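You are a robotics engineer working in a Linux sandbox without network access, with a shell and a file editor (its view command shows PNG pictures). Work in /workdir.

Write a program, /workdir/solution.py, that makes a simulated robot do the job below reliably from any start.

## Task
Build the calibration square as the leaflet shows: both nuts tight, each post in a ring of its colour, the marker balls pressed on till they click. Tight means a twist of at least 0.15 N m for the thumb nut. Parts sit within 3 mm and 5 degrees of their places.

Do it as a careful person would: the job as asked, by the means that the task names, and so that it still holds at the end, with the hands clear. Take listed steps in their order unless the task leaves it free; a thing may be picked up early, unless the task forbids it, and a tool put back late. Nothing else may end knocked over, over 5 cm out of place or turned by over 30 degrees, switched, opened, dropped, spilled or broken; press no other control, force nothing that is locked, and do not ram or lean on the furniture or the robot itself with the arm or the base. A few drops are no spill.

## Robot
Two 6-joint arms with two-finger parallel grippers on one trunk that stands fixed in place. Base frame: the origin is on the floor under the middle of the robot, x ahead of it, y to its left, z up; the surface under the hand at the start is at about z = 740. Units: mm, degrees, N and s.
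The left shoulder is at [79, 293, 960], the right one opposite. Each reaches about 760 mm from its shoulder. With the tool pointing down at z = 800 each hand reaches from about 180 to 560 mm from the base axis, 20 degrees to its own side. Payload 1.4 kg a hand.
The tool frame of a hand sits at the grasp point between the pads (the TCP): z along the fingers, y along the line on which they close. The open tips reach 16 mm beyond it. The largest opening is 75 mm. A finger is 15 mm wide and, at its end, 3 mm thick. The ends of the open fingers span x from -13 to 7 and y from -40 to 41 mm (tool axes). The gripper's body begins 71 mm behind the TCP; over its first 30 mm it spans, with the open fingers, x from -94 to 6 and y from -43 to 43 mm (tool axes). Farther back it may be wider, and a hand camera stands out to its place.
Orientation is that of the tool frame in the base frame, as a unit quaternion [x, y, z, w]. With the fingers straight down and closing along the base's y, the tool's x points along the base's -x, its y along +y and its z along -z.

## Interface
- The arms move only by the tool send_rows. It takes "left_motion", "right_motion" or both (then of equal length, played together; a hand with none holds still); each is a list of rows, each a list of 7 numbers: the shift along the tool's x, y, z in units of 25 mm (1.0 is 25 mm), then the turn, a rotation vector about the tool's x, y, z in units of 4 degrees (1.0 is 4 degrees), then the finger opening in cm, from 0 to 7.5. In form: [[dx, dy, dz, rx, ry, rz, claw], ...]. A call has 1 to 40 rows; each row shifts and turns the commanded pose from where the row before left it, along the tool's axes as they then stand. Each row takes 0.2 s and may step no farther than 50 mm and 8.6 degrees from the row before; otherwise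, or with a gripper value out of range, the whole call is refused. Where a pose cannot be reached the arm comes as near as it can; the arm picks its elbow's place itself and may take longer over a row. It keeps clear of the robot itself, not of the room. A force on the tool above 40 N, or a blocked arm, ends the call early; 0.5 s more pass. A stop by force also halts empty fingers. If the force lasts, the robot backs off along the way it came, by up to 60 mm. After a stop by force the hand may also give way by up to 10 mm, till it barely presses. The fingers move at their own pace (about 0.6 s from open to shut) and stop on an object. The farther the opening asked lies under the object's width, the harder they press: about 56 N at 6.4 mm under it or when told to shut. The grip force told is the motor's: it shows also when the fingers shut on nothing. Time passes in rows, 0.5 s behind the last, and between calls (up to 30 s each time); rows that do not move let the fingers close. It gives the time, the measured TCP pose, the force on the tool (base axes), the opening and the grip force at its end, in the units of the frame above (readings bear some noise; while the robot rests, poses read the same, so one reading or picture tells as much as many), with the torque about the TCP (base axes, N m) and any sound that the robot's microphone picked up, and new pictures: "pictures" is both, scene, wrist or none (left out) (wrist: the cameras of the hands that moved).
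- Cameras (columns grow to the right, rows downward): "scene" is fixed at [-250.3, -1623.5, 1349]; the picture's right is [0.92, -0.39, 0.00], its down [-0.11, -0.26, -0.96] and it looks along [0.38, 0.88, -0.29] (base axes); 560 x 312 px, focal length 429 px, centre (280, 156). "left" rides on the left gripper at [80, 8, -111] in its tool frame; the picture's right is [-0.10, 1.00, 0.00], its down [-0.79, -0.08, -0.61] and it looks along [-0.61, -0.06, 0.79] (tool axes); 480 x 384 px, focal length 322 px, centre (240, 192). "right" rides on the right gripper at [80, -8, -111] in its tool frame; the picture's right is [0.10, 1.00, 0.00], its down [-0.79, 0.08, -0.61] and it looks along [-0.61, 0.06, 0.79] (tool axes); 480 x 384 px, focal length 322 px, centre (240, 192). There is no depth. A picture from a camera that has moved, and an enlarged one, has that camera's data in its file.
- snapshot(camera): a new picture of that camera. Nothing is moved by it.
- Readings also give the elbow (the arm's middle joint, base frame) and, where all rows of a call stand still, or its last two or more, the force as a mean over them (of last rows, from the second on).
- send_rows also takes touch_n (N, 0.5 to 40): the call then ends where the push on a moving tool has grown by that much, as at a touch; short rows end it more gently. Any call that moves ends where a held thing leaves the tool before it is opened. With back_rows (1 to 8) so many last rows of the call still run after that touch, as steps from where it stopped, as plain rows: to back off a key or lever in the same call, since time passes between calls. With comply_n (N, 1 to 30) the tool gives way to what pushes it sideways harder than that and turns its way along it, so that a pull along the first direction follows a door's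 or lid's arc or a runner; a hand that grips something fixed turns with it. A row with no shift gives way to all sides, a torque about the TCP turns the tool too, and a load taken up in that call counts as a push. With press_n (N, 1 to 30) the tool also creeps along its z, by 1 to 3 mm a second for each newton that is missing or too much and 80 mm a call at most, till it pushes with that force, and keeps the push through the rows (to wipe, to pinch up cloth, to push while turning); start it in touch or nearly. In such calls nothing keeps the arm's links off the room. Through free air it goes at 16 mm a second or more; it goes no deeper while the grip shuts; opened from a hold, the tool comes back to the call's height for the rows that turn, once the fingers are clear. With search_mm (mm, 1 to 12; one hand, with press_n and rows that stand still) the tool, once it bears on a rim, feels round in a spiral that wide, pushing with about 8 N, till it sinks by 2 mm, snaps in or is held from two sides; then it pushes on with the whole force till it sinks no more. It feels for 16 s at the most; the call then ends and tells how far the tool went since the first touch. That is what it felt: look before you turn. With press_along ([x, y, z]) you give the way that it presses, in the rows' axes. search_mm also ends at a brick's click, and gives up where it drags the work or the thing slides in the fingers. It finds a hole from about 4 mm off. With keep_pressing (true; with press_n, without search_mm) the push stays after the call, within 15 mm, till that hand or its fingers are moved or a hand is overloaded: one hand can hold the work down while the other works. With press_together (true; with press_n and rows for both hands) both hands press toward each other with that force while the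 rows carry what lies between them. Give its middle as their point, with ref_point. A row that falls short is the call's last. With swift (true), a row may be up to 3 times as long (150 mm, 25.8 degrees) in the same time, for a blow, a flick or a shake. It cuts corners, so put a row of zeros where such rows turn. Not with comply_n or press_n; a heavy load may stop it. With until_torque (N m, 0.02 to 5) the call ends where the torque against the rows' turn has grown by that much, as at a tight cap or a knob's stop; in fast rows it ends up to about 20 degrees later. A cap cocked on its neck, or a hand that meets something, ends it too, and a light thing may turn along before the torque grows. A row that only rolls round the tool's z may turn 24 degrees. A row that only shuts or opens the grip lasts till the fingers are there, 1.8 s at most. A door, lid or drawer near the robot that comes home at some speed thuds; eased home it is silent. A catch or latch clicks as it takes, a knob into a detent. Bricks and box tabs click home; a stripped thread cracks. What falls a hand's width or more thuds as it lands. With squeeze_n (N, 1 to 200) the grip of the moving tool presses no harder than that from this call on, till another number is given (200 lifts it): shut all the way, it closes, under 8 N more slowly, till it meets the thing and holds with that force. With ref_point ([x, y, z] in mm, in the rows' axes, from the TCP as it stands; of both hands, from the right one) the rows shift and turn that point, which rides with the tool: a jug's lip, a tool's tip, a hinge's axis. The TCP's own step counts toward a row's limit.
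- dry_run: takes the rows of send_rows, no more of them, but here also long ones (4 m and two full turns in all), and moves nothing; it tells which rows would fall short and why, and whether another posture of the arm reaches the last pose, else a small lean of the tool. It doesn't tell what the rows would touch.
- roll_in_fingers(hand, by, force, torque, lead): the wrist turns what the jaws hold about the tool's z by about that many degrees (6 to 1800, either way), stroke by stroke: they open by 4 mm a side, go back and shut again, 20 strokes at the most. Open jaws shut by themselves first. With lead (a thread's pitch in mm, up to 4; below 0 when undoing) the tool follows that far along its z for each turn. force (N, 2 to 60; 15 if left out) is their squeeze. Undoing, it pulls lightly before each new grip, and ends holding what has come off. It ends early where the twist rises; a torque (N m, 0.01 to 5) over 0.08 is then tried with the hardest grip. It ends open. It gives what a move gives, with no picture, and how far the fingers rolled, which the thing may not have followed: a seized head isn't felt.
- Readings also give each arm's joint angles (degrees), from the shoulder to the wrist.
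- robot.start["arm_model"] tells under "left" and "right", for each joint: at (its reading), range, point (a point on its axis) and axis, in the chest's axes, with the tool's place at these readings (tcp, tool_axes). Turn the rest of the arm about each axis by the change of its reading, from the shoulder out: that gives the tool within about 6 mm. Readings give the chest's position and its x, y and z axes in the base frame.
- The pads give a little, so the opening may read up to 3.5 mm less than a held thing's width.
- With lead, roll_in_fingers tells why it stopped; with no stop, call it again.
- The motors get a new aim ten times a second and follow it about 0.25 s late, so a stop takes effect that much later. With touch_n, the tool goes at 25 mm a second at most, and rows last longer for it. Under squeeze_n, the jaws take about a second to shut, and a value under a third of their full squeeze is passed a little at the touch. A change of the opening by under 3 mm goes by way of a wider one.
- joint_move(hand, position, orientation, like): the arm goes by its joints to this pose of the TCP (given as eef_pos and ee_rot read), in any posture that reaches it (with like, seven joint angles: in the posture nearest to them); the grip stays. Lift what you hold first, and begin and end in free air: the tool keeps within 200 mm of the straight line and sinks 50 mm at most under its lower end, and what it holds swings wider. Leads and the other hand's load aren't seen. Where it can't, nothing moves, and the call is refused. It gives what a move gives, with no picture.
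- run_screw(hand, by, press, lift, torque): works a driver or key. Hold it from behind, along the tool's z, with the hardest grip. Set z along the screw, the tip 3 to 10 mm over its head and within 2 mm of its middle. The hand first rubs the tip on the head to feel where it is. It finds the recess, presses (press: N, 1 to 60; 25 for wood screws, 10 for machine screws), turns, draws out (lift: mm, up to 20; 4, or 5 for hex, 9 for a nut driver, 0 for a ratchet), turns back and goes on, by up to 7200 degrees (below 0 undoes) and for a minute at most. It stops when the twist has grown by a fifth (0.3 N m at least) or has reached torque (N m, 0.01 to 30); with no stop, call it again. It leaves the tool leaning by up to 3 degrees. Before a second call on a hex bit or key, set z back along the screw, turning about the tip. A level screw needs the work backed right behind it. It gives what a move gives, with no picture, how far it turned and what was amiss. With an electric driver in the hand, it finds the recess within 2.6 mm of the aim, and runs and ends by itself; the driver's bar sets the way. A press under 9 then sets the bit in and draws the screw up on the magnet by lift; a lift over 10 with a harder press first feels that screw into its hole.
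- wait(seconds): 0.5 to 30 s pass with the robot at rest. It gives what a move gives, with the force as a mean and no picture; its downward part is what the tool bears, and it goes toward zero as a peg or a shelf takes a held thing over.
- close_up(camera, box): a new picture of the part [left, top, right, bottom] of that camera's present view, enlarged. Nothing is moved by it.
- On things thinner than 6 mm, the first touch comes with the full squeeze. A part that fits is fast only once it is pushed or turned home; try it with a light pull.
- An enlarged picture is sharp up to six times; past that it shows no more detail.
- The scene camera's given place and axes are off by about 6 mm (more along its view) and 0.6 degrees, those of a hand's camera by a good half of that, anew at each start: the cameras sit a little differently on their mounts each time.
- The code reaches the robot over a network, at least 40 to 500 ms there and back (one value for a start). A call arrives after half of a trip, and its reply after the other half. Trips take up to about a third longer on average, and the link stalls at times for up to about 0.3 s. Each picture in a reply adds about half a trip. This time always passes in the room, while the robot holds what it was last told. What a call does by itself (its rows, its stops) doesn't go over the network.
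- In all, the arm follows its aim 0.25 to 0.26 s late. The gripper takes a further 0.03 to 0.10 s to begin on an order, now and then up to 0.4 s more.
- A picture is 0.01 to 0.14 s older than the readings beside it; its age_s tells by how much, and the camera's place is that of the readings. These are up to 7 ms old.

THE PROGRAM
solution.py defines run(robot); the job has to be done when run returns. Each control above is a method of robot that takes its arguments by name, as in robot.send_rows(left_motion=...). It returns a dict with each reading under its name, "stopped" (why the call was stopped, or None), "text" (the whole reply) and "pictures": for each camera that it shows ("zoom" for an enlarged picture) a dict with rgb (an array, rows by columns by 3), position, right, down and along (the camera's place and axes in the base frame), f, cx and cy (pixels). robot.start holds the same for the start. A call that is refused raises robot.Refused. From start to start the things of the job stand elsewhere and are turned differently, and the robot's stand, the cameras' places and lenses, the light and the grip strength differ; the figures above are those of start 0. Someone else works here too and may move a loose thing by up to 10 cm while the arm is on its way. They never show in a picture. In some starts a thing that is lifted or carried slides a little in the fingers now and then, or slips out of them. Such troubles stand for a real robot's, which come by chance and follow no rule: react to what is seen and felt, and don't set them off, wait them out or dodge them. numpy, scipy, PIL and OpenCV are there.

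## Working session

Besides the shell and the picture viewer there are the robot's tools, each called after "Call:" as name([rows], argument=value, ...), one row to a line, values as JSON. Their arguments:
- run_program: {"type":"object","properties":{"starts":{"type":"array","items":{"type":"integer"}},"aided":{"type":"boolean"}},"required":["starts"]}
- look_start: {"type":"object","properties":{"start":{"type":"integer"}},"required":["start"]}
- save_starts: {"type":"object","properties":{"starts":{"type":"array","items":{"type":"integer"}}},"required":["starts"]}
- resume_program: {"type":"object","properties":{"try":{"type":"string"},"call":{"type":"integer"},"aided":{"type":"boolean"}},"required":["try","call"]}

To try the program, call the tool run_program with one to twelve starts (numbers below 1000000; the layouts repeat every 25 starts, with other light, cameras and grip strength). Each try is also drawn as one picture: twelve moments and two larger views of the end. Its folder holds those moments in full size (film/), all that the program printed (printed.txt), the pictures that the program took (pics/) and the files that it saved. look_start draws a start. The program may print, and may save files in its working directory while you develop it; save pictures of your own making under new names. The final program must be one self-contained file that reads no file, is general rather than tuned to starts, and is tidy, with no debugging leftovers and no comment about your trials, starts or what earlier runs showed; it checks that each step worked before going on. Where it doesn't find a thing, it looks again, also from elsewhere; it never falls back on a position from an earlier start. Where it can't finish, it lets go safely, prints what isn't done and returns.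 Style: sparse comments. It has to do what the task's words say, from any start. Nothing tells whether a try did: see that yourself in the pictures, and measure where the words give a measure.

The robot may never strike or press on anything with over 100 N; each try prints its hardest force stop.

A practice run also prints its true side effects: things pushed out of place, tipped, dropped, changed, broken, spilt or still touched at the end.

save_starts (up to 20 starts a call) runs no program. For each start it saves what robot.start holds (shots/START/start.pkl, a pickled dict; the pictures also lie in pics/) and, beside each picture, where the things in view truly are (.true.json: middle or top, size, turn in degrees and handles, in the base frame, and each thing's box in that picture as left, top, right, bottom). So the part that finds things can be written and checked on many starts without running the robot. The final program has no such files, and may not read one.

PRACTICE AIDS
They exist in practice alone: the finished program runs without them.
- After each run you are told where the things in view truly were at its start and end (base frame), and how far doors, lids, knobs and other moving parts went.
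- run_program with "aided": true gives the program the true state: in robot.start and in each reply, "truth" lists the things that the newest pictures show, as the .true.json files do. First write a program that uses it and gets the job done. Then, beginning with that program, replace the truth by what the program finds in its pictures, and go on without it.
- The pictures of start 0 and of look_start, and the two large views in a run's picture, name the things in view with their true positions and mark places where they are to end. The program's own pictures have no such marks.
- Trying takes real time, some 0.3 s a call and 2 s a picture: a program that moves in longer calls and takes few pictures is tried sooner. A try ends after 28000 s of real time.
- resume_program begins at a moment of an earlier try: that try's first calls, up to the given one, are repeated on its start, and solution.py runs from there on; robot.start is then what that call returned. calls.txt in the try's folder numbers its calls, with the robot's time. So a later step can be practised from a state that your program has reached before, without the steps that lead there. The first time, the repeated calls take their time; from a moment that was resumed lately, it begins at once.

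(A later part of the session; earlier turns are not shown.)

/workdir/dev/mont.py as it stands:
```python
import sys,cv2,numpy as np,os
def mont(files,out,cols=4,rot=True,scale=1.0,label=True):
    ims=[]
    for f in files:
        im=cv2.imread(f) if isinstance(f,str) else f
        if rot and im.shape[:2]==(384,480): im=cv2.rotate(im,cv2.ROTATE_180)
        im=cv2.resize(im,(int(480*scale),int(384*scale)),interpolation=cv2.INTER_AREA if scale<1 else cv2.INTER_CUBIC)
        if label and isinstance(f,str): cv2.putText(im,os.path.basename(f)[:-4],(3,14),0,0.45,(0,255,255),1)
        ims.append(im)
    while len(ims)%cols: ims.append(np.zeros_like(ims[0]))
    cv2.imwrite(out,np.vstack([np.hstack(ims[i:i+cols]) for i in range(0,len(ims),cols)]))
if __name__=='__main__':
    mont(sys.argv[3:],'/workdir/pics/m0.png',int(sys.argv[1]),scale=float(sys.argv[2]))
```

Call:
run_program(starts=[5,6,7,8,9,10,13,17])

```text
start 5: the program ran to its end; ended at 1821 s after 812 calls; force stops 0; side effects: none; picture: runs/036_start5/film.png
truly, at the start (base frame, mm): corner piece middle [314.0, -174.0, 756.0], turned -93.0 degrees; long arm middle [561.0, -32.0, 750.0], turned 89.0 degrees; short arm middle [582.0, 191.0, 750.0], turned -176.0 degrees; spirit level middle [383.0, 25.0, 749.0], turned 34.0 degrees; spirit level middle [497.0, 109.0, 749.0], turned 77.0 degrees; tall gold post middle [550.0, -413.0, 786.0], turned -77.0 degrees; short red post middle [566.0, -543.0, 759.0], turned 169.0 degrees; medium blue post middle [516.0, -467.0, 775.0], turned -77.0 degrees; short red post middle [340.0, -550.0, 759.0], turned -157.0 degrees; medium blue post middle [539.0, -370.0, 775.0], turned -77.0 degrees; tall gold post middle [560.0, -457.0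, 786.0], turned -77.0 degrees; thumb nut middle [407.0, 146.0, 747.0], turned -41.0 degrees; thumb nut middle [354.0, -31.0, 747.0], turned 120.0 degrees; marker ball middle [705.0, -360.0, 754.0], turned -13.0 degrees; marker ball middle [456.0, -472.0, 762.0], turned 180.0 degrees; marker ball middle [452.0, -131.0, 754.0], turned 120.0 degrees
truly, at the end (base frame, mm): corner piece middle [335.0, -137.0, 756.0], turned -62.0 degrees; long arm middle [365.0, -251.0, 750.0], turned -62.0 degrees; short arm middle [399.0, -70.0, 750.0], turned 28.0 degrees; spirit level middle [367.0, -254.0, 762.0], turned -62.0 degrees; spirit level middle [424.0, -56.0, 762.0], turned -151.0 degrees; tall gold post middle [297.0, -125.0, 789.0], turned 68.0 degrees; medium blue post middle [380.0, -79.0, 777.0], turned 59.0 degrees; short red post middle [415.0, -345.0, 768.0], turned -132.0 degrees; medium blue post middle [392.0, -301.0, 777.0], turned 22.0 degrees; tall gold post middle [469.0, -32.0, 788.0], turned -73.0 degrees; thumb nut middle [321.0, -171.0, 767.0], turned -111.0 degrees; thumb nut middle [343.0, -101.0, 767.0], turned 76.0 degrees; marker ball middle [705.0, -360.0, 754.0], turned -13.0 degrees; marker ball middle [392.0, -301.0, 814.0], turned -161.0 degrees; marker ball middle [342.0, -208.0, 796.0], turned 112.0 degrees; marker ball middle [415.0, -345.0, 796.0], turned 112.0 degrees
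moves 20 aside 1 descents 31 | TROUBLE: the short arm does not go in | TROUBLE: out of reach | TROUBLE: cannot get hold of the ball | TROUBLE: cannot get hold of the ball | TROUBLE: cannot get hold of the ball | TROUBLE: cannot get hold of the ball | TROUBLE: cannot get hold of the ball | TROUBLE: cannot get hold of the ball | TROUBLE: cannot get hold of the ball | TROUBLE: cannot get hold of the ball | TROUBLE: cannot get hold of the ball | RESULT False ['ball not in place']

start 6: the program ran to its end; ended at 1715 s after 755 calls; force stops 0; side effects: none; picture: runs/036_start6/film.png
truly, at the start (base frame, mm): corner piece middle [432.0, -89.0, 756.0], turned -10.0 degrees; long arm middle [509.0, -228.0, 750.0], turned 159.0 degrees; short arm middle [306.0, 145.0, 750.0], turned -104.0 degrees; spirit level middle [406.0, 14.0, 749.0], turned -131.0 degrees; spirit level middle [316.0, -98.0, 749.0], turned 92.0 degrees; tall gold post middle [557.0, -445.0, 786.0], turned -83.0 degrees; short red post middle [469.0, 9.0, 759.0], turned -52.0 degrees; medium blue post middle [518.0, -495.0, 775.0], turned -83.0 degrees; short red post middle [619.0, -389.0, 759.0], turned 1.0 degrees; medium blue post middle [552.0, -400.0, 775.0], turned -83.0 degrees; tall gold post middle [563.0, -490.0, 786.0], turned -83.0 degrees; thumb nut middle [537.0, 21.0, 747.0], turned 8.0 degrees; thumb nut middle [518.0, 126.0, 747.0], turned -148.0 degrees; marker ball middle [313.0, -288.0, 754.0], turned 56.0 degrees; marker ball middle [321.0, -225.0, 754.0], turned 87.0 degrees; marker ball middle [663.0, -476.0, 754.0], turned 63.0 degrees
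truly, at the end (base frame, mm): corner piece middle [465.0, -280.0, 756.0], turned 104.0 degrees; long arm middle [465.0, -161.0, 750.0], turned 104.0 degrees; short arm middle [387.0, -329.0, 750.0], turned -166.0 degrees; spirit level middle [359.0, -335.0, 762.0], turned -166.0 degrees; spirit level middle [464.0, -157.0, 762.0], turned 105.0 degrees; tall gold post middle [311.0, -348.0, 788.0], turned -73.0 degrees; short red post middle [477.0, -208.0, 768.0], turned -174.0 degrees; medium blue post middle [451.0, -106.0, 777.0], turned -116.0 degrees; short red post middle [439.0, -57.0, 768.0], turned 48.0 degrees; medium blue post middle [408.0, -323.0, 777.0], turned 24.0 degrees; tall gold post middle [499.0, -300.0, 789.0], turned -96.0 degrees; thumb nut middle [486.0, -250.0, 767.0], turned -26.0 degrees; thumb nut middle [449.0, -313.0, 767.0], turned 48.0 degrees; marker ball middle [439.0, -57.0, 796.0], turned 52.0 degrees; marker ball middle [311.0, -348.0, 836.0], turned 59.0 degrees; marker ball middle [477.0, -208.0, 796.0], turned 53.0 degrees
moves 26 aside 4 descents 34 | TROUBLE: cannot see the blue post in the fingers | TROUBLE: the blue post does not go in | TROUBLE: stopped in row 9 (right hand): the held thing left the tool; the commanded pose is now the measured o | RESULT True []

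start 7: the program ran to its end; ended at 1694 s after 741 calls; force stops 0; side effects: none; picture: runs/036_start7/film.png
truly, at the start (base frame, mm): corner piece middle [442.0, -69.0, 756.0], turned 171.0 degrees; long arm middle [507.0, 56.0, 750.0], turned 170.0 degrees; short arm middle [560.0, 220.0, 750.0], turned 74.0 degrees; spirit level middle [344.0, 10.0, 749.0], turned 132.0 degrees; spirit level middle [458.0, 276.0, 749.0], turned 76.0 degrees; tall gold post middle [518.0, -286.0, 786.0], turned -85.0 degrees; short red post middle [396.0, -150.0, 759.0], turned 99.0 degrees; medium blue post middle [477.0, -334.0, 775.0], turned -85.0 degrees; short red post middle [376.0, -349.0, 767.0], turned 172.0 degrees; medium blue post middle [514.0, -241.0, 775.0], turned -85.0 degrees; tall gold post middle [522.0, -330.0, 786.0], turned -85.0 degrees; thumb nut middle [541.0, -98.0, 747.0], turned 2.0 degrees; thumb nut middle [457.0, 345.0, 747.0], turned -136.0 degrees; marker ball middle [281.0, -61.0, 754.0], turned 75.0 degrees; marker ball middle [493.0, -407.0, 754.0], turned 179.0 degrees; marker ball middle [416.0, -466.0, 754.0], turned 25.0 degrees
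truly, at the end (base frame, mm): corner piece middle [324.0, 38.0, 756.0], turned -46.0 degrees; long arm middle [385.0, -65.0, 750.0], turned -45.0 degrees; short arm middle [368.0, 118.0, 750.0], turned 44.0 degrees; spirit level middle [387.0, -67.0, 762.0], turned 134.0 degrees; spirit level middle [389.0, 139.0, 762.0], turned 44.0 degrees; tall gold post middle [426.0, 173.0, 788.0], turned -25.0 degrees; short red post middle [351.0, -30.0, 768.0], turned 141.0 degrees; medium blue post middle [353.0, 104.0, 777.0], turned -129.0 degrees; short red post middle [460.0, -141.0, 768.0], turned -146.0 degrees; medium blue post middle [425.0, -105.0, 777.0], turned -144.0 degrees; tall gold post middle [285.0, 38.0, 789.0], turned 75.0 degrees; thumb nut middle [321.0, 1.0, 767.0], turned -13.0 degrees; thumb nut middle [322.0, 74.0, 767.0], turned 133.0 degrees; marker ball middle [353.0, 104.0, 814.0], turned 98.0 degrees; marker ball middle [351.0, -30.0, 796.0], turned -118.0 degrees; marker ball middle [460.0, -141.0, 796.0], turned 104.0 degrees
moves 24 aside 2 descents 29 | TROUBLE: cannot see the long arm in the fingers | TROUBLE: the short arm is not where it should be | TROUBLE: out of reach | RESULT True []

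start 8: the program ran to its end; ended at 1748 s after 785 calls; force stops 0; side effects: none; picture: runs/036_start8/film.png
truly, at the start (base frame, mm): corner piece middle [563.0, 105.0, 756.0], turned -135.0 degrees; long arm middle [540.0, -100.0, 750.0], turned -90.0 degrees; short arm middle [306.0, 189.0, 750.0], turned -100.0 degrees; spirit level middle [402.0, -37.0, 749.0], turned 125.0 degrees; spirit level middle [396.0, 340.0, 749.0], turned 149.0 degrees; tall gold post middle [591.0, -340.0, 786.0], turned -92.0 degrees; short red post middle [419.0, -231.0, 759.0], turned 147.0 degrees; medium blue post middle [545.0, -384.0, 775.0], turned -92.0 degrees; short red post middle [444.0, 104.0, 759.0], turned 90.0 degrees; medium blue post middle [593.0, -295.0, 775.0], turned -92.0 degrees; tall gold post middle [590.0, -385.0, 786.0], turned -92.0 degrees; thumb nut middle [471.0, -188.0, 747.0], turned 25.0 degrees; thumb nut middle [374.0, 116.0, 747.0], turned -17.0 degrees; marker ball middle [276.0, -334.0, 754.0], turned -27.0 degrees; marker ball middle [352.0, -242.0, 754.0], turned 164.0 degrees; marker ball middle [400.0, -173.0, 754.0], turned -83.0 degrees
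truly, at the end (base frame, mm): corner piece middle [320.0, 10.0, 756.0], turned -92.0 degrees; long arm middle [289.0, -105.0, 750.0], turned -92.0 degrees; short arm middle [410.0, 35.0, 750.0], turned -2.0 degrees; spirit level middle [290.0, -109.0, 762.0], turned 88.0 degrees; spirit level middle [438.0, 34.0, 762.0], turned 179.0 degrees; tall gold post middle [489.0, 32.0, 788.0], turned -43.0 degrees; short red post middle [286.0, -212.0, 768.0], turned 144.0 degrees; medium blue post middle [288.0, -161.0, 777.0], turned 44.0 degrees; short red post middle [291.0, -56.0, 768.0], turned 24.0 degrees; medium blue post middle [389.0, 35.0, 777.0], turned -43.0 degrees; tall gold post middle [294.0, 39.0, 789.0], turned -23.0 degrees; thumb nut middle [292.0, -13.0, 767.0], turned 32.0 degrees; thumb nut middle [346.0, 37.0, 767.0], turned -61.0 degrees; marker ball middle [389.0, 35.0, 814.0], turned 132.0 degrees; marker ball middle [286.0, -212.0, 796.0], turned 160.0 degrees; marker ball middle [288.0, -161.0, 814.0], turned -75.0 degrees
moves 22 aside 2 descents 29 | TROUBLE: out of reach | RESULT True []

start 9: the program ran to its end; ended at 3143 s after 970 calls; force stops 0; side effects: none; picture: runs/036_start9/film.png
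truly, at the start (base frame, mm): corner piece middle [294.0, 64.0, 756.0], turned 99.0 degrees; long arm middle [467.0, -74.0, 750.0], turned 24.0 degrees; short arm middle [231.0, 252.0, 750.0], turned -88.0 degrees; spirit level middle [289.0, 390.0, 749.0], turned -103.0 degrees; spirit level middle [386.0, 221.0, 749.0], turned 130.0 degrees; short red post middle [594.0, -242.0, 759.0], turned 168.0 degrees; short red post middle [625.0, -307.0, 759.0], turned -108.0 degrees; medium blue post middle [507.0, -215.0, 775.0], turned -90.0 degrees; thumb nut middle [304.0, 223.0, 747.0], turned -159.0 degrees; thumb nut middle [480.0, 157.0, 747.0], turned -175.0 degrees; marker ball middle [279.0, -116.0, 754.0], turned 154.0 degrees; marker ball middle [557.0, -177.0, 754.0], turned 178.0 degrees; marker ball middle [405.0, -220.0, 762.0], turned 172.0 degrees; marker ball middle [311.0, -265.0, 754.0], turned -52.0 degrees; marker ball middle [594.0, -358.0, 754.0], turned 45.0 degrees; blue data lead middle [298.0, -455.0, 743.0]
truly, at the end (base frame, mm): corner piece middle [301.0, -10.0, 756.0], turned -31.0 degrees; long arm middle [386.0, -93.0, 750.0], turned -31.0 degrees; short arm middle [322.0, 79.0, 750.0], turned 59.0 degrees; spirit level middle [388.0, -95.0, 762.0], turned 149.0 degrees; spirit level middle [338.0, 104.0, 762.0], turned 59.0 degrees; tall gold post middle [263.0, -20.0, 789.0], turned -107.0 degrees; medium blue post middle [312.0, 61.0, 777.0], turned -26.0 degrees; medium blue post middle [434.0, -122.0, 777.0], turned -130.0 degrees; tall gold post middle [364.0, 147.0, 788.0], turned -33.0 degrees; thumb nut middle [290.0, 25.0, 767.0], turned 116.0 degrees; thumb nut middle [307.0, -47.0, 767.0], turned 118.0 degrees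; marker ball middle [434.0, -122.0, 814.0], turned 117.0 degrees; marker ball middle [344.0, -68.0, 796.0], turned -52.0 degrees; marker ball middle [263.0, -20.0, 836.0], turned -142.0 degrees; marker ball middle [312.0, 61.0, 814.0], turned 159.0 degrees; marker ball middle [477.0, -148.0, 796.0], turned -95.0 degrees
moves 20 aside 0 descents 20 | TROUBLE: stopped in row 9 (right hand): the held thing left the tool; the commanded pose is now the measured o | take off red post | TROUBLE: cannot find a red post | TROUBLE: cannot find a ball | TROUBLE: cannot find a red post | TROUBLE: cannot find a red post | TROUBLE: cannot find a red post | TROUBLE: cannot find a red post | TROUBLE: cannot find a red post | TROUBLE: cannot find a red post | RESULT False ['red post not in place', 'ball not in place']

start 10: the program ran to its end; ended at 1982 s after 820 calls; force stops 0; side effects: none; picture: runs/036_start10/film.png
truly, at the start (base frame, mm): corner piece middle [347.0, -106.0, 756.0], turned 2.0 degrees; long arm middle [514.0, 24.0, 750.0], turned -87.0 degrees; short arm middle [430.0, 272.0, 750.0], turned 178.0 degrees; spirit level middle [435.0, 120.0, 749.0], turned 122.0 degrees; spirit level middle [301.0, 344.0, 749.0], turned 2.0 degrees; tall gold post middle [550.0, -262.0, 786.0], turned -98.0 degrees; short red post middle [230.0, -101.0, 759.0], turned 90.0 degrees; medium blue post middle [499.0, -300.0, 775.0], turned -98.0 degrees; short red post middle [672.0, -195.0, 759.0], turned -139.0 degrees; medium blue post middle [557.0, -217.0, 775.0], turned -98.0 degrees; thumb nut middle [304.0, 78.0, 747.0], turned -27.0 degrees; thumb nut middle [401.0, 181.0, 747.0], turned 2.0 degrees; marker ball middle [428.0,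 -126.0, 754.0], turned 72.0 degrees; marker ball middle [452.0, -209.0, 762.0], turned -97.0 degrees; marker ball middle [311.0, -307.0, 754.0], turned -168.0 degrees; marker ball middle [544.0, -398.0, 754.0], turned 77.0 degrees
truly, at the end (base frame, mm): corner piece middle [330.0, -82.0, 756.0], turned -77.0 degrees; long arm middle [330.0, -200.0, 750.0], turned -76.0 degrees; short arm middle [410.0, -35.0, 750.0], turned 13.0 degrees; spirit level middle [439.0, -29.0, 762.0], turned -166.0 degrees; spirit level middle [331.0, -204.0, 762.0], turned 102.0 degrees; tall gold post middle [297.0, -61.0, 789.0], turned -163.0 degrees; short red post middle [355.0, -304.0, 768.0], turned 7.0 degrees; medium blue post middle [389.0, -40.0, 777.0], turned -61.0 degrees; short red post middle [319.0, -154.0, 768.0], turned -121.0 degrees; medium blue post middle [343.0, -255.0, 777.0], turned 162.0 degrees; tall gold post middle [486.0, -17.0, 788.0], turned -68.0 degrees; thumb nut middle [308.0, -112.0, 767.0], turned -77.0 degrees; thumb nut middle [348.0, -50.0, 767.0], turned -59.0 degrees; marker ball middle [297.0, -61.0, 836.0], turned 97.0 degrees; marker ball middle [343.0, -255.0, 814.0], turned -96.0 degrees; marker ball middle [486.0, -17.0, 836.0], turned -142.0 degrees
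moves 22 aside 2 descents 35 | TROUBLE: the level is not where it should be | RESULT True []

start 13: the program ran to its end; ended at 2321 s after 972 calls; force stops 0; side effects: none; picture: runs/036_start13/film.png
truly, at the start (base frame, mm): corner piece middle [277.0, -136.0, 756.0], turned -128.0 degrees; long arm middle [540.0, -71.0, 750.0], turned -75.0 degrees; short arm middle [475.0, 217.0, 750.0], turned -146.0 degrees; spirit level middle [455.0, -25.0, 749.0], turned -66.0 degrees; spirit level middle [416.0, 360.0, 749.0], turned 161.0 degrees; tall gold post middle [534.0, -316.0, 786.0], turned -88.0 degrees; short red post middle [434.0, -164.0, 759.0], turned 176.0 degrees; medium blue post middle [491.0, -362.0, 775.0], turned -88.0 degrees; short red post middle [419.0, -373.0, 767.0], turned 31.0 degrees; tall gold post middle [536.0, -361.0, 786.0], turned -88.0 degrees; thumb nut middle [494.0, 337.0, 747.0], turned 54.0 degrees; thumb nut middle [235.0, 100.0, 747.0], turned 119.0 degrees; marker ball middle [607.0, -297.0, 754.0], turned -159.0 degrees; marker ball middle [399.0, 30.0, 754.0], turned -101.0 degrees; marker ball middle [456.0, -329.0, 762.0], turned -74.0 degrees; marker ball middle [355.0, 14.0, 754.0], turned 123.0 degrees
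truly, at the end (base frame, mm): corner piece middle [315.0, -36.0, 756.0], turned -14.0 degrees; long arm middle [421.0, -91.0, 750.0], turned -14.0 degrees; short arm middle [312.0, 56.0, 750.0], turned 74.0 degrees; spirit level middle [424.0, -92.0, 762.0], turned 165.0 degrees; spirit level middle [320.0, 84.0, 762.0], turned 76.0 degrees; tall gold post middle [333.0, 132.0, 788.0], turned -30.0 degrees; short red post middle [374.0, -79.0, 768.0], turned -175.0 degrees; medium blue post middle [306.0, 36.0, 777.0], turned -59.0 degrees; short red post middle [437.0, -176.0, 746.0], turned -90.0 degrees; medium blue post middle [475.0, -106.0, 777.0], turned -64.0 degrees; tall gold post middle [281.0, -56.0, 789.0], turned 55.0 degrees; thumb nut middle [294.0, -5.0, 767.0], turned -20.0 degrees; thumb nut middle [332.0, -69.0, 767.0], turned 37.0 degrees; marker ball middle [607.0, -297.0, 754.0], turned -159.0 degrees; marker ball middle [399.0, 30.0, 754.0], turned -101.0 degrees; marker ball middle [404.0, -330.0, 762.0], turned -80.0 degrees
moves 38 aside 24 descents 48 | TROUBLE: cannot see the blue post in the fingers | TROUBLE: cannot see the red post in the fingers | RESULT False ['red post not in place', 'ball not in place', 'ball not in place', 'ball not in place', 'ball no

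start 17: the program ran to its end; ended at 279 s after 86 calls; force stops 0; side effects: none; picture: runs/036_start17/film.png
truly, at the start (base frame, mm): corner piece middle [531.0, 185.0, 756.0], turned 152.0 degrees; long arm middle [696.0, 16.0, 750.0], turned -96.0 degrees; short arm middle [673.0, 352.0, 750.0], turned -87.0 degrees; spirit level middle [453.0, 352.0, 749.0], turned -53.0 degrees; spirit level middle [420.0, 206.0, 749.0], turned 36.0 degrees; tall gold post middle [537.0, -167.0, 786.0], turned -62.0 degrees; short red post middle [392.0, -366.0, 759.0], turned 136.0 degrees; medium blue post middle [519.0, -228.0, 775.0], turned -62.0 degrees; short red post middle [708.0, -371.0, 759.0], turned 39.0 degrees; medium blue post middle [516.0, -128.0, 775.0], turned -62.0 degrees; tall gold post middle [559.0, -207.0, 786.0], turned -62.0 degrees; thumb nut middle [467.0, 435.0, 747.0], turned -118.0 degrees; thumb nut middle [595.0, 93.0, 747.0], turned -98.0 degrees; marker ball middle [511.0, 94.0, 754.0], turned 83.0 degrees; marker ball middle [656.0, -168.0, 754.0], turned 126.0 degrees; marker ball middle [431.0, 8.0, 754.0], turned -38.0 degrees
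truly, at the end (base frame, mm): corner piece middle [396.0, 133.0, 756.0], turned -90.0 degrees; long arm middle [696.0, 16.0, 750.0], turned -96.0 degrees; short arm middle [673.0, 352.0, 750.0], turned -87.0 degrees; spirit level middle [453.0, 352.0, 749.0], turned -53.0 degrees; spirit level middle [417.0, 241.0, 749.0], turned 0.0 degrees; tall gold post middle [537.0, -167.0, 786.0], turned -62.0 degrees; short red post middle [392.0, -366.0, 759.0], turned 136.0 degrees; medium blue post middle [519.0, -228.0, 775.0], turned -62.0 degrees; short red post middle [708.0, -371.0, 759.0], turned 39.0 degrees; medium blue post middle [516.0, -128.0, 775.0], turned -62.0 degrees; thumb nut middle [467.0, 435.0, 747.0], turned -118.0 degrees; thumb nut middle [595.0, 93.0, 747.0], turned -98.0 degrees; marker ball middle [511.0, 94.0, 754.0], turned 83.0 degrees; marker ball middle [656.0, -168.0, 754.0], turned 126.0 degrees; marker ball middle [431.0, 8.0, 754.0], turned -38.0 degrees; marker ball middle [477.0, -359.0, 754.0], turned -78.0 degrees
moves 3 aside 2 descents 3 | TROUBLE: cannot get hold of the short arm | TROUBLE: cannot get hold of the short arm | TROUBLE: cannot get hold of the short arm | TROUBLE: cannot get hold of the short arm | TROUBLE: cannot get hold of the short arm | TROUBLE: cannot get hold of the short arm | TROUBLE: cannot get hold of the short arm | TROUBLE: cannot get hold of the short arm | RESULT False ['long arm not in place', 'short arm not in place', 'nut not in place', 'nut not in place', 'leve
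```

```bash
cd /workdir; for s in 9 6 13; do echo "== $s"; grep -n -B14 -A6 "left the tool\|cannot see" runs/036_start$s/log.txt | cut -c1-200 | head -70; done
```

```text
== 9
169- sits blue post [-0.1 0.1 1.2 -0.3 -0.1 0.0] 0.89 48
170-[v40][ck530 1431s] MOVE ball right place [602.5 -360.2 740.0] [374.2 146.7 821.0] 0.58 24.0
171-[v41] seen [-1.2 0.2 -0.1 -0.0 -0.0 0.0] 0.83 79
172- closed 19.2 [-0.2 -0.2 -0.2]
173-[ck535 1446s] grip [-0.0 -0.0 0.1 0.0 -0.3 -0.0] 0.96 69
174- flat short arm [-1.0 -0.4 -0.2 -0.0 0.0 0.1] 0.91 193
175- post [-0.3 0.2 0.0 0.0 0.0 -0.0] 0.93 28
176-[v42]   hover 1 [-0.2 0.4 -0.5]
177- 0.0,0.8,4.6 HEARD snap
178- 0.1,0.6,1.6 flat short arm [1.1 -0.5 -0.0 -0.0 0.0 -0.0] 0.94 82
179- sits ball [0.1 0.2 1.6 0.6 -0.5 0.0] 0.95 91
180-[v43][ck545 1470s] MOVE ball right place [566.2 -178.4 740.0] [443.9 -123.2 799.0] 0.17 0.0
181-[v44] seen [0.4 0.5 -0.0 -0.0 -0.0 0.0] 0.86 73
182- closed 18.7 [1.4 0.2 -1.0]
183:[ck550 1486s] TROUBLE: stopped in row 9 (right hand): the held thing left the tool; the commanded pose is now the measured one 
184- found ball [551.1 -165.0 740.0] 12.03 0.0 2
185-[ck557 1503s] MOVE ball right place [551.1 -165.0 740.0] [353.7 -69.4 781.0] 0.09 0.0
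186-[v45] seen [-0.3 -0.1 -0.0 -0.0 -0.0 0.0] 0.88 75
187- closed 19.2 [0.3 -0.3 1.3]
188-[ck562 1520s] grip [0.2 0.0 0.2 -0.0 -0.7 0.0] 0.89 56
189- flat long arm [-0.3 0.4 0.3 0.0 -0.0 -0.2] 0.77 233
== 6
132- sits red post [-0.1 0.1 0.4 -0.2 -0.2 0.0] 0.96 24
133-[v40][ck456 1069s] MOVE blue post right place [538.8 -402.1 747.5] [394.3 -323.6 749.0] 0.35 0.0
134-[v41] seen [0.0 0.3 0.1 0.0 -0.0 0.0] 0.99 105
135- closed 11.8 [-0.5 0.1 0.3]
136-[ck461 1084s] grip [0.1 0.0 0.1 -0.0 0.0 -0.0] 0.5 9
137- flat short arm [0.5 -1.1 -0.2 0.0 0.0 0.6] 0.93 150
138-[v42]   hover 1 [0.3 0.2 0.1]
139- 0.1,-0.1,8.9 0.0,-0.1,2.2 0.4,-0.1,0.1   sunk [-0.0 0.2 -0.2] [-0.5 0.0 3.2]
140- flat short arm [0.1 -0.6 0.1 0.0 -0.0 -0.0] 0.93 186
141- sits blue post [-0.1 0.3 0.9 0.0 0.0 0.0] 0.94 48
142-[v43][ck471 1105s] MOVE blue post right place [504.7 -496.8 747.5] [437.4 -108.3 749.0] 0.34 0.0
143-[v44] seen [0.1 1.0 0.1 -0.0 0.0 0.0] 0.99 105
144- closed 11.6 [-0.2 -1.0 -0.0]
145-[ck476 1118s] grip [4.0 -0.9 4.0 -0.1 -12.1 -0.0] 0.48 35
146:[v45] TROUBLE: cannot see the blue post in the fingers 
147-   hover 0 [0.1 -0.2 4.2]
148- 0.1,-0.3,15.5 left at [1.6 0.0 0.2 -0.2 0.4 0.0] 1.0 106
149-[v46][ck487 1139s] MOVE blue post right place [361.8 -121.0 740.0] [437.4 -108.3 749.0] 0.28 0.0
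150-[v47] seen [-0.6 0.7 0.1 -0.0 0.0 0.0] 0.99 105
151- closed 11.4 [0.6 -0.6 1.0]
152-[ck492 1150s] grip [-2.3 0.2 3.7 -0.0 2.5 -0.0] 0.69 9
--
207-   hover 0 [-0.6 -0.4 -0.1]
208- -0.6,-0.5,4.9 -0.1,-0.0,-1.8 0.0,-0.0,-3.9 left at [-0.9 -0.1 -0.1 -0.0 0.4 0.0] 1.0 101
209-[v57][ck591 1329s] MOVE blue post right place [359.5 -120.5 740.0] [438.6 -105.9 749.0] 0.29 0.0
210-[v58] seen [-0.9 0.8 0.1 -0.0 0.0 0.0] 1.0 106
211- closed 11.5 [1.1 0.3 0.4]
212-[ck596 1341s] grip [0.3 0.1 0.2 0.0 0.1 0.0] 0.65 11
213- flat long arm [0.1 0.1 -0.2 -0.0 -0.0 0.0] 0.94 178
214-[v59]   hover 0 [-0.1 0.3 1.3]
215- -0.2,0.4,8.7 -0.0,0.5,2.4 0.2,0.5,-0.2   sunk [-0.0 -0.1 0.0] [-1.7 -0.2 3.7]
216- flat long arm [0.3 -0.8 0.3 0.0 -0.0 -0.2] 0.93 165
217- sits blue post [-0.2 0.3 1.0 -0.1 0.0 0.0] 1.0 53
218-[v60][ck605 1357s] MOVE ball right place [325.0 -537.3 740.0] [464.2 -208.6 781.0] 0.01 0.0
219-[v61] seen [-0.0 -0.6 -0.0 -0.0 -0.0 0.0] 0.94 76
220- closed 18.6 [0.5 -0.0 0.1]
221:[ck610 1371s] TROUBLE: stopped in row 9 (right hand): the held thing left the tool; the commanded pose is now the measured one 
222- found ball [332.0 -534.8 740.0] 4.13 0.0 2
223-[ck617 1384s] MOVE ball right place [332.0 -534.8 740.0] [394.1 -323.0 799.0] 0.01 0.0
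224-[v62] seen [-0.4 0.0 -0.0 -0.0 -0.0 0.0] 0.95 77
225- closed 19.0 [-0.1 0.4 0.7]
226-[ck622 1397s] grip [0.1 -0.0 0.0 0.0 -0.1 0.0] 0.84 51
227- flat short arm [1.1 -1.9 -0.2 -0.0 0.0 0.6] 0.83 153
== 13
158- sits level [0.1 0.1 -0.5 -0.2 -0.0 1.2] 1.0 68
159-[v30][ck546 1295s] MOVE gold post right place [541.8 -365.5 747.5] [287.9 -60.0 749.0] 0.42 0.0
160-[v31] seen [0.1 0.3 0.1 0.0 -0.0 0.0] 0.82 98
161- closed 11.7 [0.0 0.1 -0.5]
162-[ck552 1317s] grip [-0.5 0.1 -0.3 -0.0 -0.4 -0.0] 0.78 14
163- flat corner piece [-0.3 1.7 0.1 -0.0 -0.0 0.1] 0.88 99
164-[v32]   hover 0 [-0.2 0.3 0.1]
165- -0.0,0.6,8.1 0.2,0.4,1.1 0.2,0.8,0.6   sunk [0.2 -0.4 -0.3] [-1.0 -1.5 4.8]
166- flat corner piece [-0.3 0.5 0.1 0.0 -0.0 0.5] 1.0 97
167- sits gold post [-0.1 0.3 1.3 0.3 0.5 0.0] 0.83 60
168-[v33][ck561 1339s] MOVE blue post right place [538.9 -275.3 747.5] [312.8 33.5 749.0] 0.34 0.0
169-[v34] seen [0.5 -0.1 0.1 -0.0 0.0 0.0] 0.98 104
170- closed 11.4 [-0.9 0.1 -0.6]
171-[ck566 1354s] grip [0.2 0.3 0.1 -0.0 0.0 0.0] 0.47 9
172:[v35] TROUBLE: cannot see the blue post in the fingers 
173-   hover 0 [-0.6 -0.7 -0.6]
174- -0.8,-0.7,6.0 0.0,0.2,0.8 0.1,0.2,0.6 left at [0.6 -0.0 -0.2 -0.2 0.3 0.0] 0.99 101
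175-[v36][ck579 1380s] MOVE gold post right place [540.4 -320.5 747.5] [339.5 129.8 749.0] 0.65 12.0
176-[v37] seen [-0.7 -0.1 0.2 -0.0 0.0 0.0] 0.97 112
177- closed 11.5 [-0.6 -0.3 0.1]
178-[ck584 1395s] grip [0.1 -0.4 0.0 0.0 0.1 -0.0] 0.68 17
--
200-[v45]   hover 1 [-0.4 -0.0 -0.7]
201- 0.1,0.9,7.7 0.1,0.5,0.9 0.4,0.5,-0.2   sunk [-0.2 -0.1 0.1] [1.3 0.0 5.4]
202- flat long arm [0.2 -0.5 0.3 0.0 0.0 -0.1] 0.78 348
203- sits red post [0.1 0.1 0.5 -0.1 0.0 0.0] 0.93 25
204-[v46][ck625 1495s] MOVE red post right place [424.9 -377.2 747.5] [530.8 -122.5 749.0] 0.35 0.0
205-[v47] seen [-0.1 -0.5 -0.0 0.0 0.0 0.0] 0.87 65
206- closed 11.5 [-0.3 -0.2 -1.3]
207-[ck630 1508s] grip [3.6 0.7 0.3 -0.0 -25.7 0.0] 0.61 30
208- flat long arm [0.3 0.2 -0.2 0.0 0.0 0.2] 0.8 249
209-[v48]   hover 3 [0.2 -0.2 -0.7]
210- 0.8,0.3,10.9  pushed 8 [-0.1 0.5 8.9] [-2.6 -1.2 6.6]
211- 1.3,-0.6,10.5  pushed 8 [0.1 0.4 8.9] [2.2 2.6 7.4]
212- 1.2,-0.8,10.7   sunk [-1.0 -1.0 0.1] [1.3 1.3 3.3]
213- grip [0.0 0.1 0.0 0.0 -0.0 0.0] 0.35 19
214:[v49] TROUBLE: cannot see the red post in the fingers 
215-   hover 0 [-1.0 -0.7 0.6]
216- -1.3,-0.3,5.3 -2.1,-0.6,-0.4 -1.4,-1.1,-0.9 left at [0.0 0.0 0.0 0.0 0.0 0.0] 0.0 0
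217-[v50] found red post [454.4 -157.0 746.5] -67.08 90.0 4
218-[ck659 1574s] MOVE blue post right place [320.4 -160.0 740.0] [482.8 -109.4 749.0] 0.31 0.0
219-[v51] seen [-0.3 -0.1 0.1 -0.0 0.0 0.0] 0.98 103
220- closed 11.7 [-0.9 -0.7 0.2]
```

```bash
cd /workdir && sed -n 189,240p runs/036_start9/log.txt | cut -c1-200 | grep -n -B12 -A6 "take off"; echo; sed -n 152,206p runs/036_start6/log.txt | cut -c1-150 | head -24; for s in 5 7 8; do echo == $s; grep -B7 -A3 "out of reach" runs/036_start$s/log.txt | cut -c1-200; done; python dev/mont.py 3 1.3 runs/036_start6/v04{2,5,8}.jpg runs/036_start13/v0{35,48,49}.jpg
```

```text
[ck492 1150s] grip [-2.3 0.2 3.7 -0.0 2.5 -0.0] 0.69 9
 flat long arm [0.9 2.3 -0.4 -0.0 -0.0 -0.5] 0.85 282
[v48]   hover 2 [0.1 0.5 2.2]
 -0.4,0.0,9.1 -0.2,0.2,7.5  pushed 8 [-0.3 -0.9 6.7] [-2.6 -0.9 7.0]
  pushed 8 [-0.0 -1.4 6.7] [-0.7 -0.9 7.5]
   sunk [-0.1 -0.0 -0.1] [-0.7 -0.9 7.5]
 grip [-0.0 0.1 0.0 -0.0 -0.1 0.0] 0.62 8
 flat long arm [-0.2 0.0 -0.2 -0.0 -0.0 -0.1] 0.91 281
[v49]   hover 5 [-0.7 -0.4 -1.1]
 0.3,0.1,8.0 0.5,0.4,7.4  pushed 8 [0.5 -0.6 6.4] [-0.6 -1.4 7.1]
  pushed 8 [0.6 -0.8 6.5] [0.1 -0.4 7.3]
   sunk [-0.4 -0.0 -0.0] [0.1 -0.4 7.3]
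 grip [-0.0 0.0 -0.0 -0.0 0.0 0.0] 0.69 9
 flat long arm [0.0 -0.2 -0.4 -0.0 -0.0 0.0] 0.9 284
[v50]   hover 3 [-0.1 -0.1 -0.3]
 -0.2,0.0,8.2 -0.1,0.0,7.7  pushed 8 [-0.0 -1.3 6.8] [-0.7 -0.3 6.8]
  pushed 8 [-0.1 -1.4 6.7] [-1.1 -0.1 7.9]
   sunk [-0.3 0.0 0.1] [-1.1 -0.1 7.9]
 grip [0.0 0.0 -0.0 0.0 0.0 -0.0] 0.69 9
 flat long arm [0.1 0.3 -0.2 -0.0 -0.0 -0.0] 0.91 285
[v51]   hover 0 [0.2 -0.2 0.3]
 -0.6,-0.2,7.8 -0.5,-0.0,7.4  pushed 8 [-0.8 -1.2 6.5] [-2.7 -1.6 7.0]
  pushed 8 [-0.4 -1.7 6.5] [-1.6 -0.6 7.4]
   sunk [-0.2 0.3 -0.5] [-1.6 -0.6 7.4]
== 5
 1.2,0.8,5.2 0.8,0.1,1.7 HEARD snap
 0.2,0.3,0.8 flat corner piece [0.3 -0.6 0.0 0.0 -0.0 -0.1] 0.99 76
 sits ball [0.0 0.3 1.6 0.2 -0.3 0.0] 0.93 76
[v64][ck757 1700s] MOVE ball right aside [650.3 -375.6 740.0] [500.0 -280.0 740.0] 2.83 36.0
[v65] seen [0.6 0.4 0.4 -0.0 0.0 0.0] 0.96 87
   again [-8.6 -3.2 -8.2]
   again [-2.3 -0.3 -3.0]
 TROUBLE: out of reach 
   hover 0 [-0.3 -0.5 0.2]
 -1.5,-0.2,5.2 -1.1,-0.1,-2.1 2.0,-0.0,-2.8 left at [0.4 -0.7 0.7 -0.0 0.1 0.0] 0.95 92
[v66][ck776 1740s] MOVE ball right place [502.6 -281.3 740.0] [408.7 -341.2 781.0] 0.01 0.0
== 7
 flat short arm [1.6 -0.0 -0.0 -0.0 -0.0 -1.1] 0.9 243
[v54]   hover 0 [-0.0 0.0 -1.0]
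 0.5,-0.3,8.3 0.5,-0.7,1.9 0.8,-0.8,-0.4   sunk [0.1 -0.4 -0.0] [-1.7 0.1 3.7]
 flat short arm [-0.3 -0.5 0.2 -0.0 -0.0 -0.0] 0.93 231
 sits gold post [0.3 -0.0 0.4 -0.4 0.7 0.0] 0.75 54
[v55][ck607 1366s] MOVE ball right place [568.9 -19.8 740.0] [353.2 -27.8 781.0] 1.03 24.0
[v56] seen [1.4 1.0 0.0 0.0 0.0 0.0] 0.95 90
 TROUBLE: out of reach 
   hover 0 [-0.7 -1.1 0.2]
 -0.9,-1.1,5.2 0.3,-0.6,-0.1 0.4,-0.7,-0.2 left at [-0.5 -0.2 0.0 0.2 0.2 0.0] 0.93 89
[v57][ck623 1401s] MOVE ball right place [590.8 -309.0 740.0] [425.9 -103.6 799.0] 0.58 24.0
== 8
[v8] seen [0.2 0.6 -0.0 0.0 0.0 0.0] 0.95 81
 closed 18.9 [1.0 -0.3 -0.5]
[ck80 219s] grip [-0.0 -0.3 0.1 -0.0 -0.2 0.0] 0.94 60
[v9]   hover 0 [-0.2 -0.6 -0.1]
 left at [0.0 0.2 -0.3 0.0 -0.1 0.0] 0.94 79
[v10][ck87 232s] MOVE long arm right place [555.5 44.5 740.0] [309.6 39.6 740.0] 1.18 24.0
[v11] seen [1.7 2.0 0.3 0.1 -0.0 -0.0] 0.93 317
 TROUBLE: out of reach 
   hover 0 [-0.6 -0.9 0.9]
 -2.5,-0.4,6.3 -2.9,-0.5,0.7 -2.8,-0.1,-0.3 left at [-0.6 -0.7 0.6 -0.1 -0.1 -0.0] 0.97 342
[v12][ck102 262s] MOVE long arm right place [620.2 -121.5 740.0] [309.6 39.6 740.0] 0.51 0.0
```

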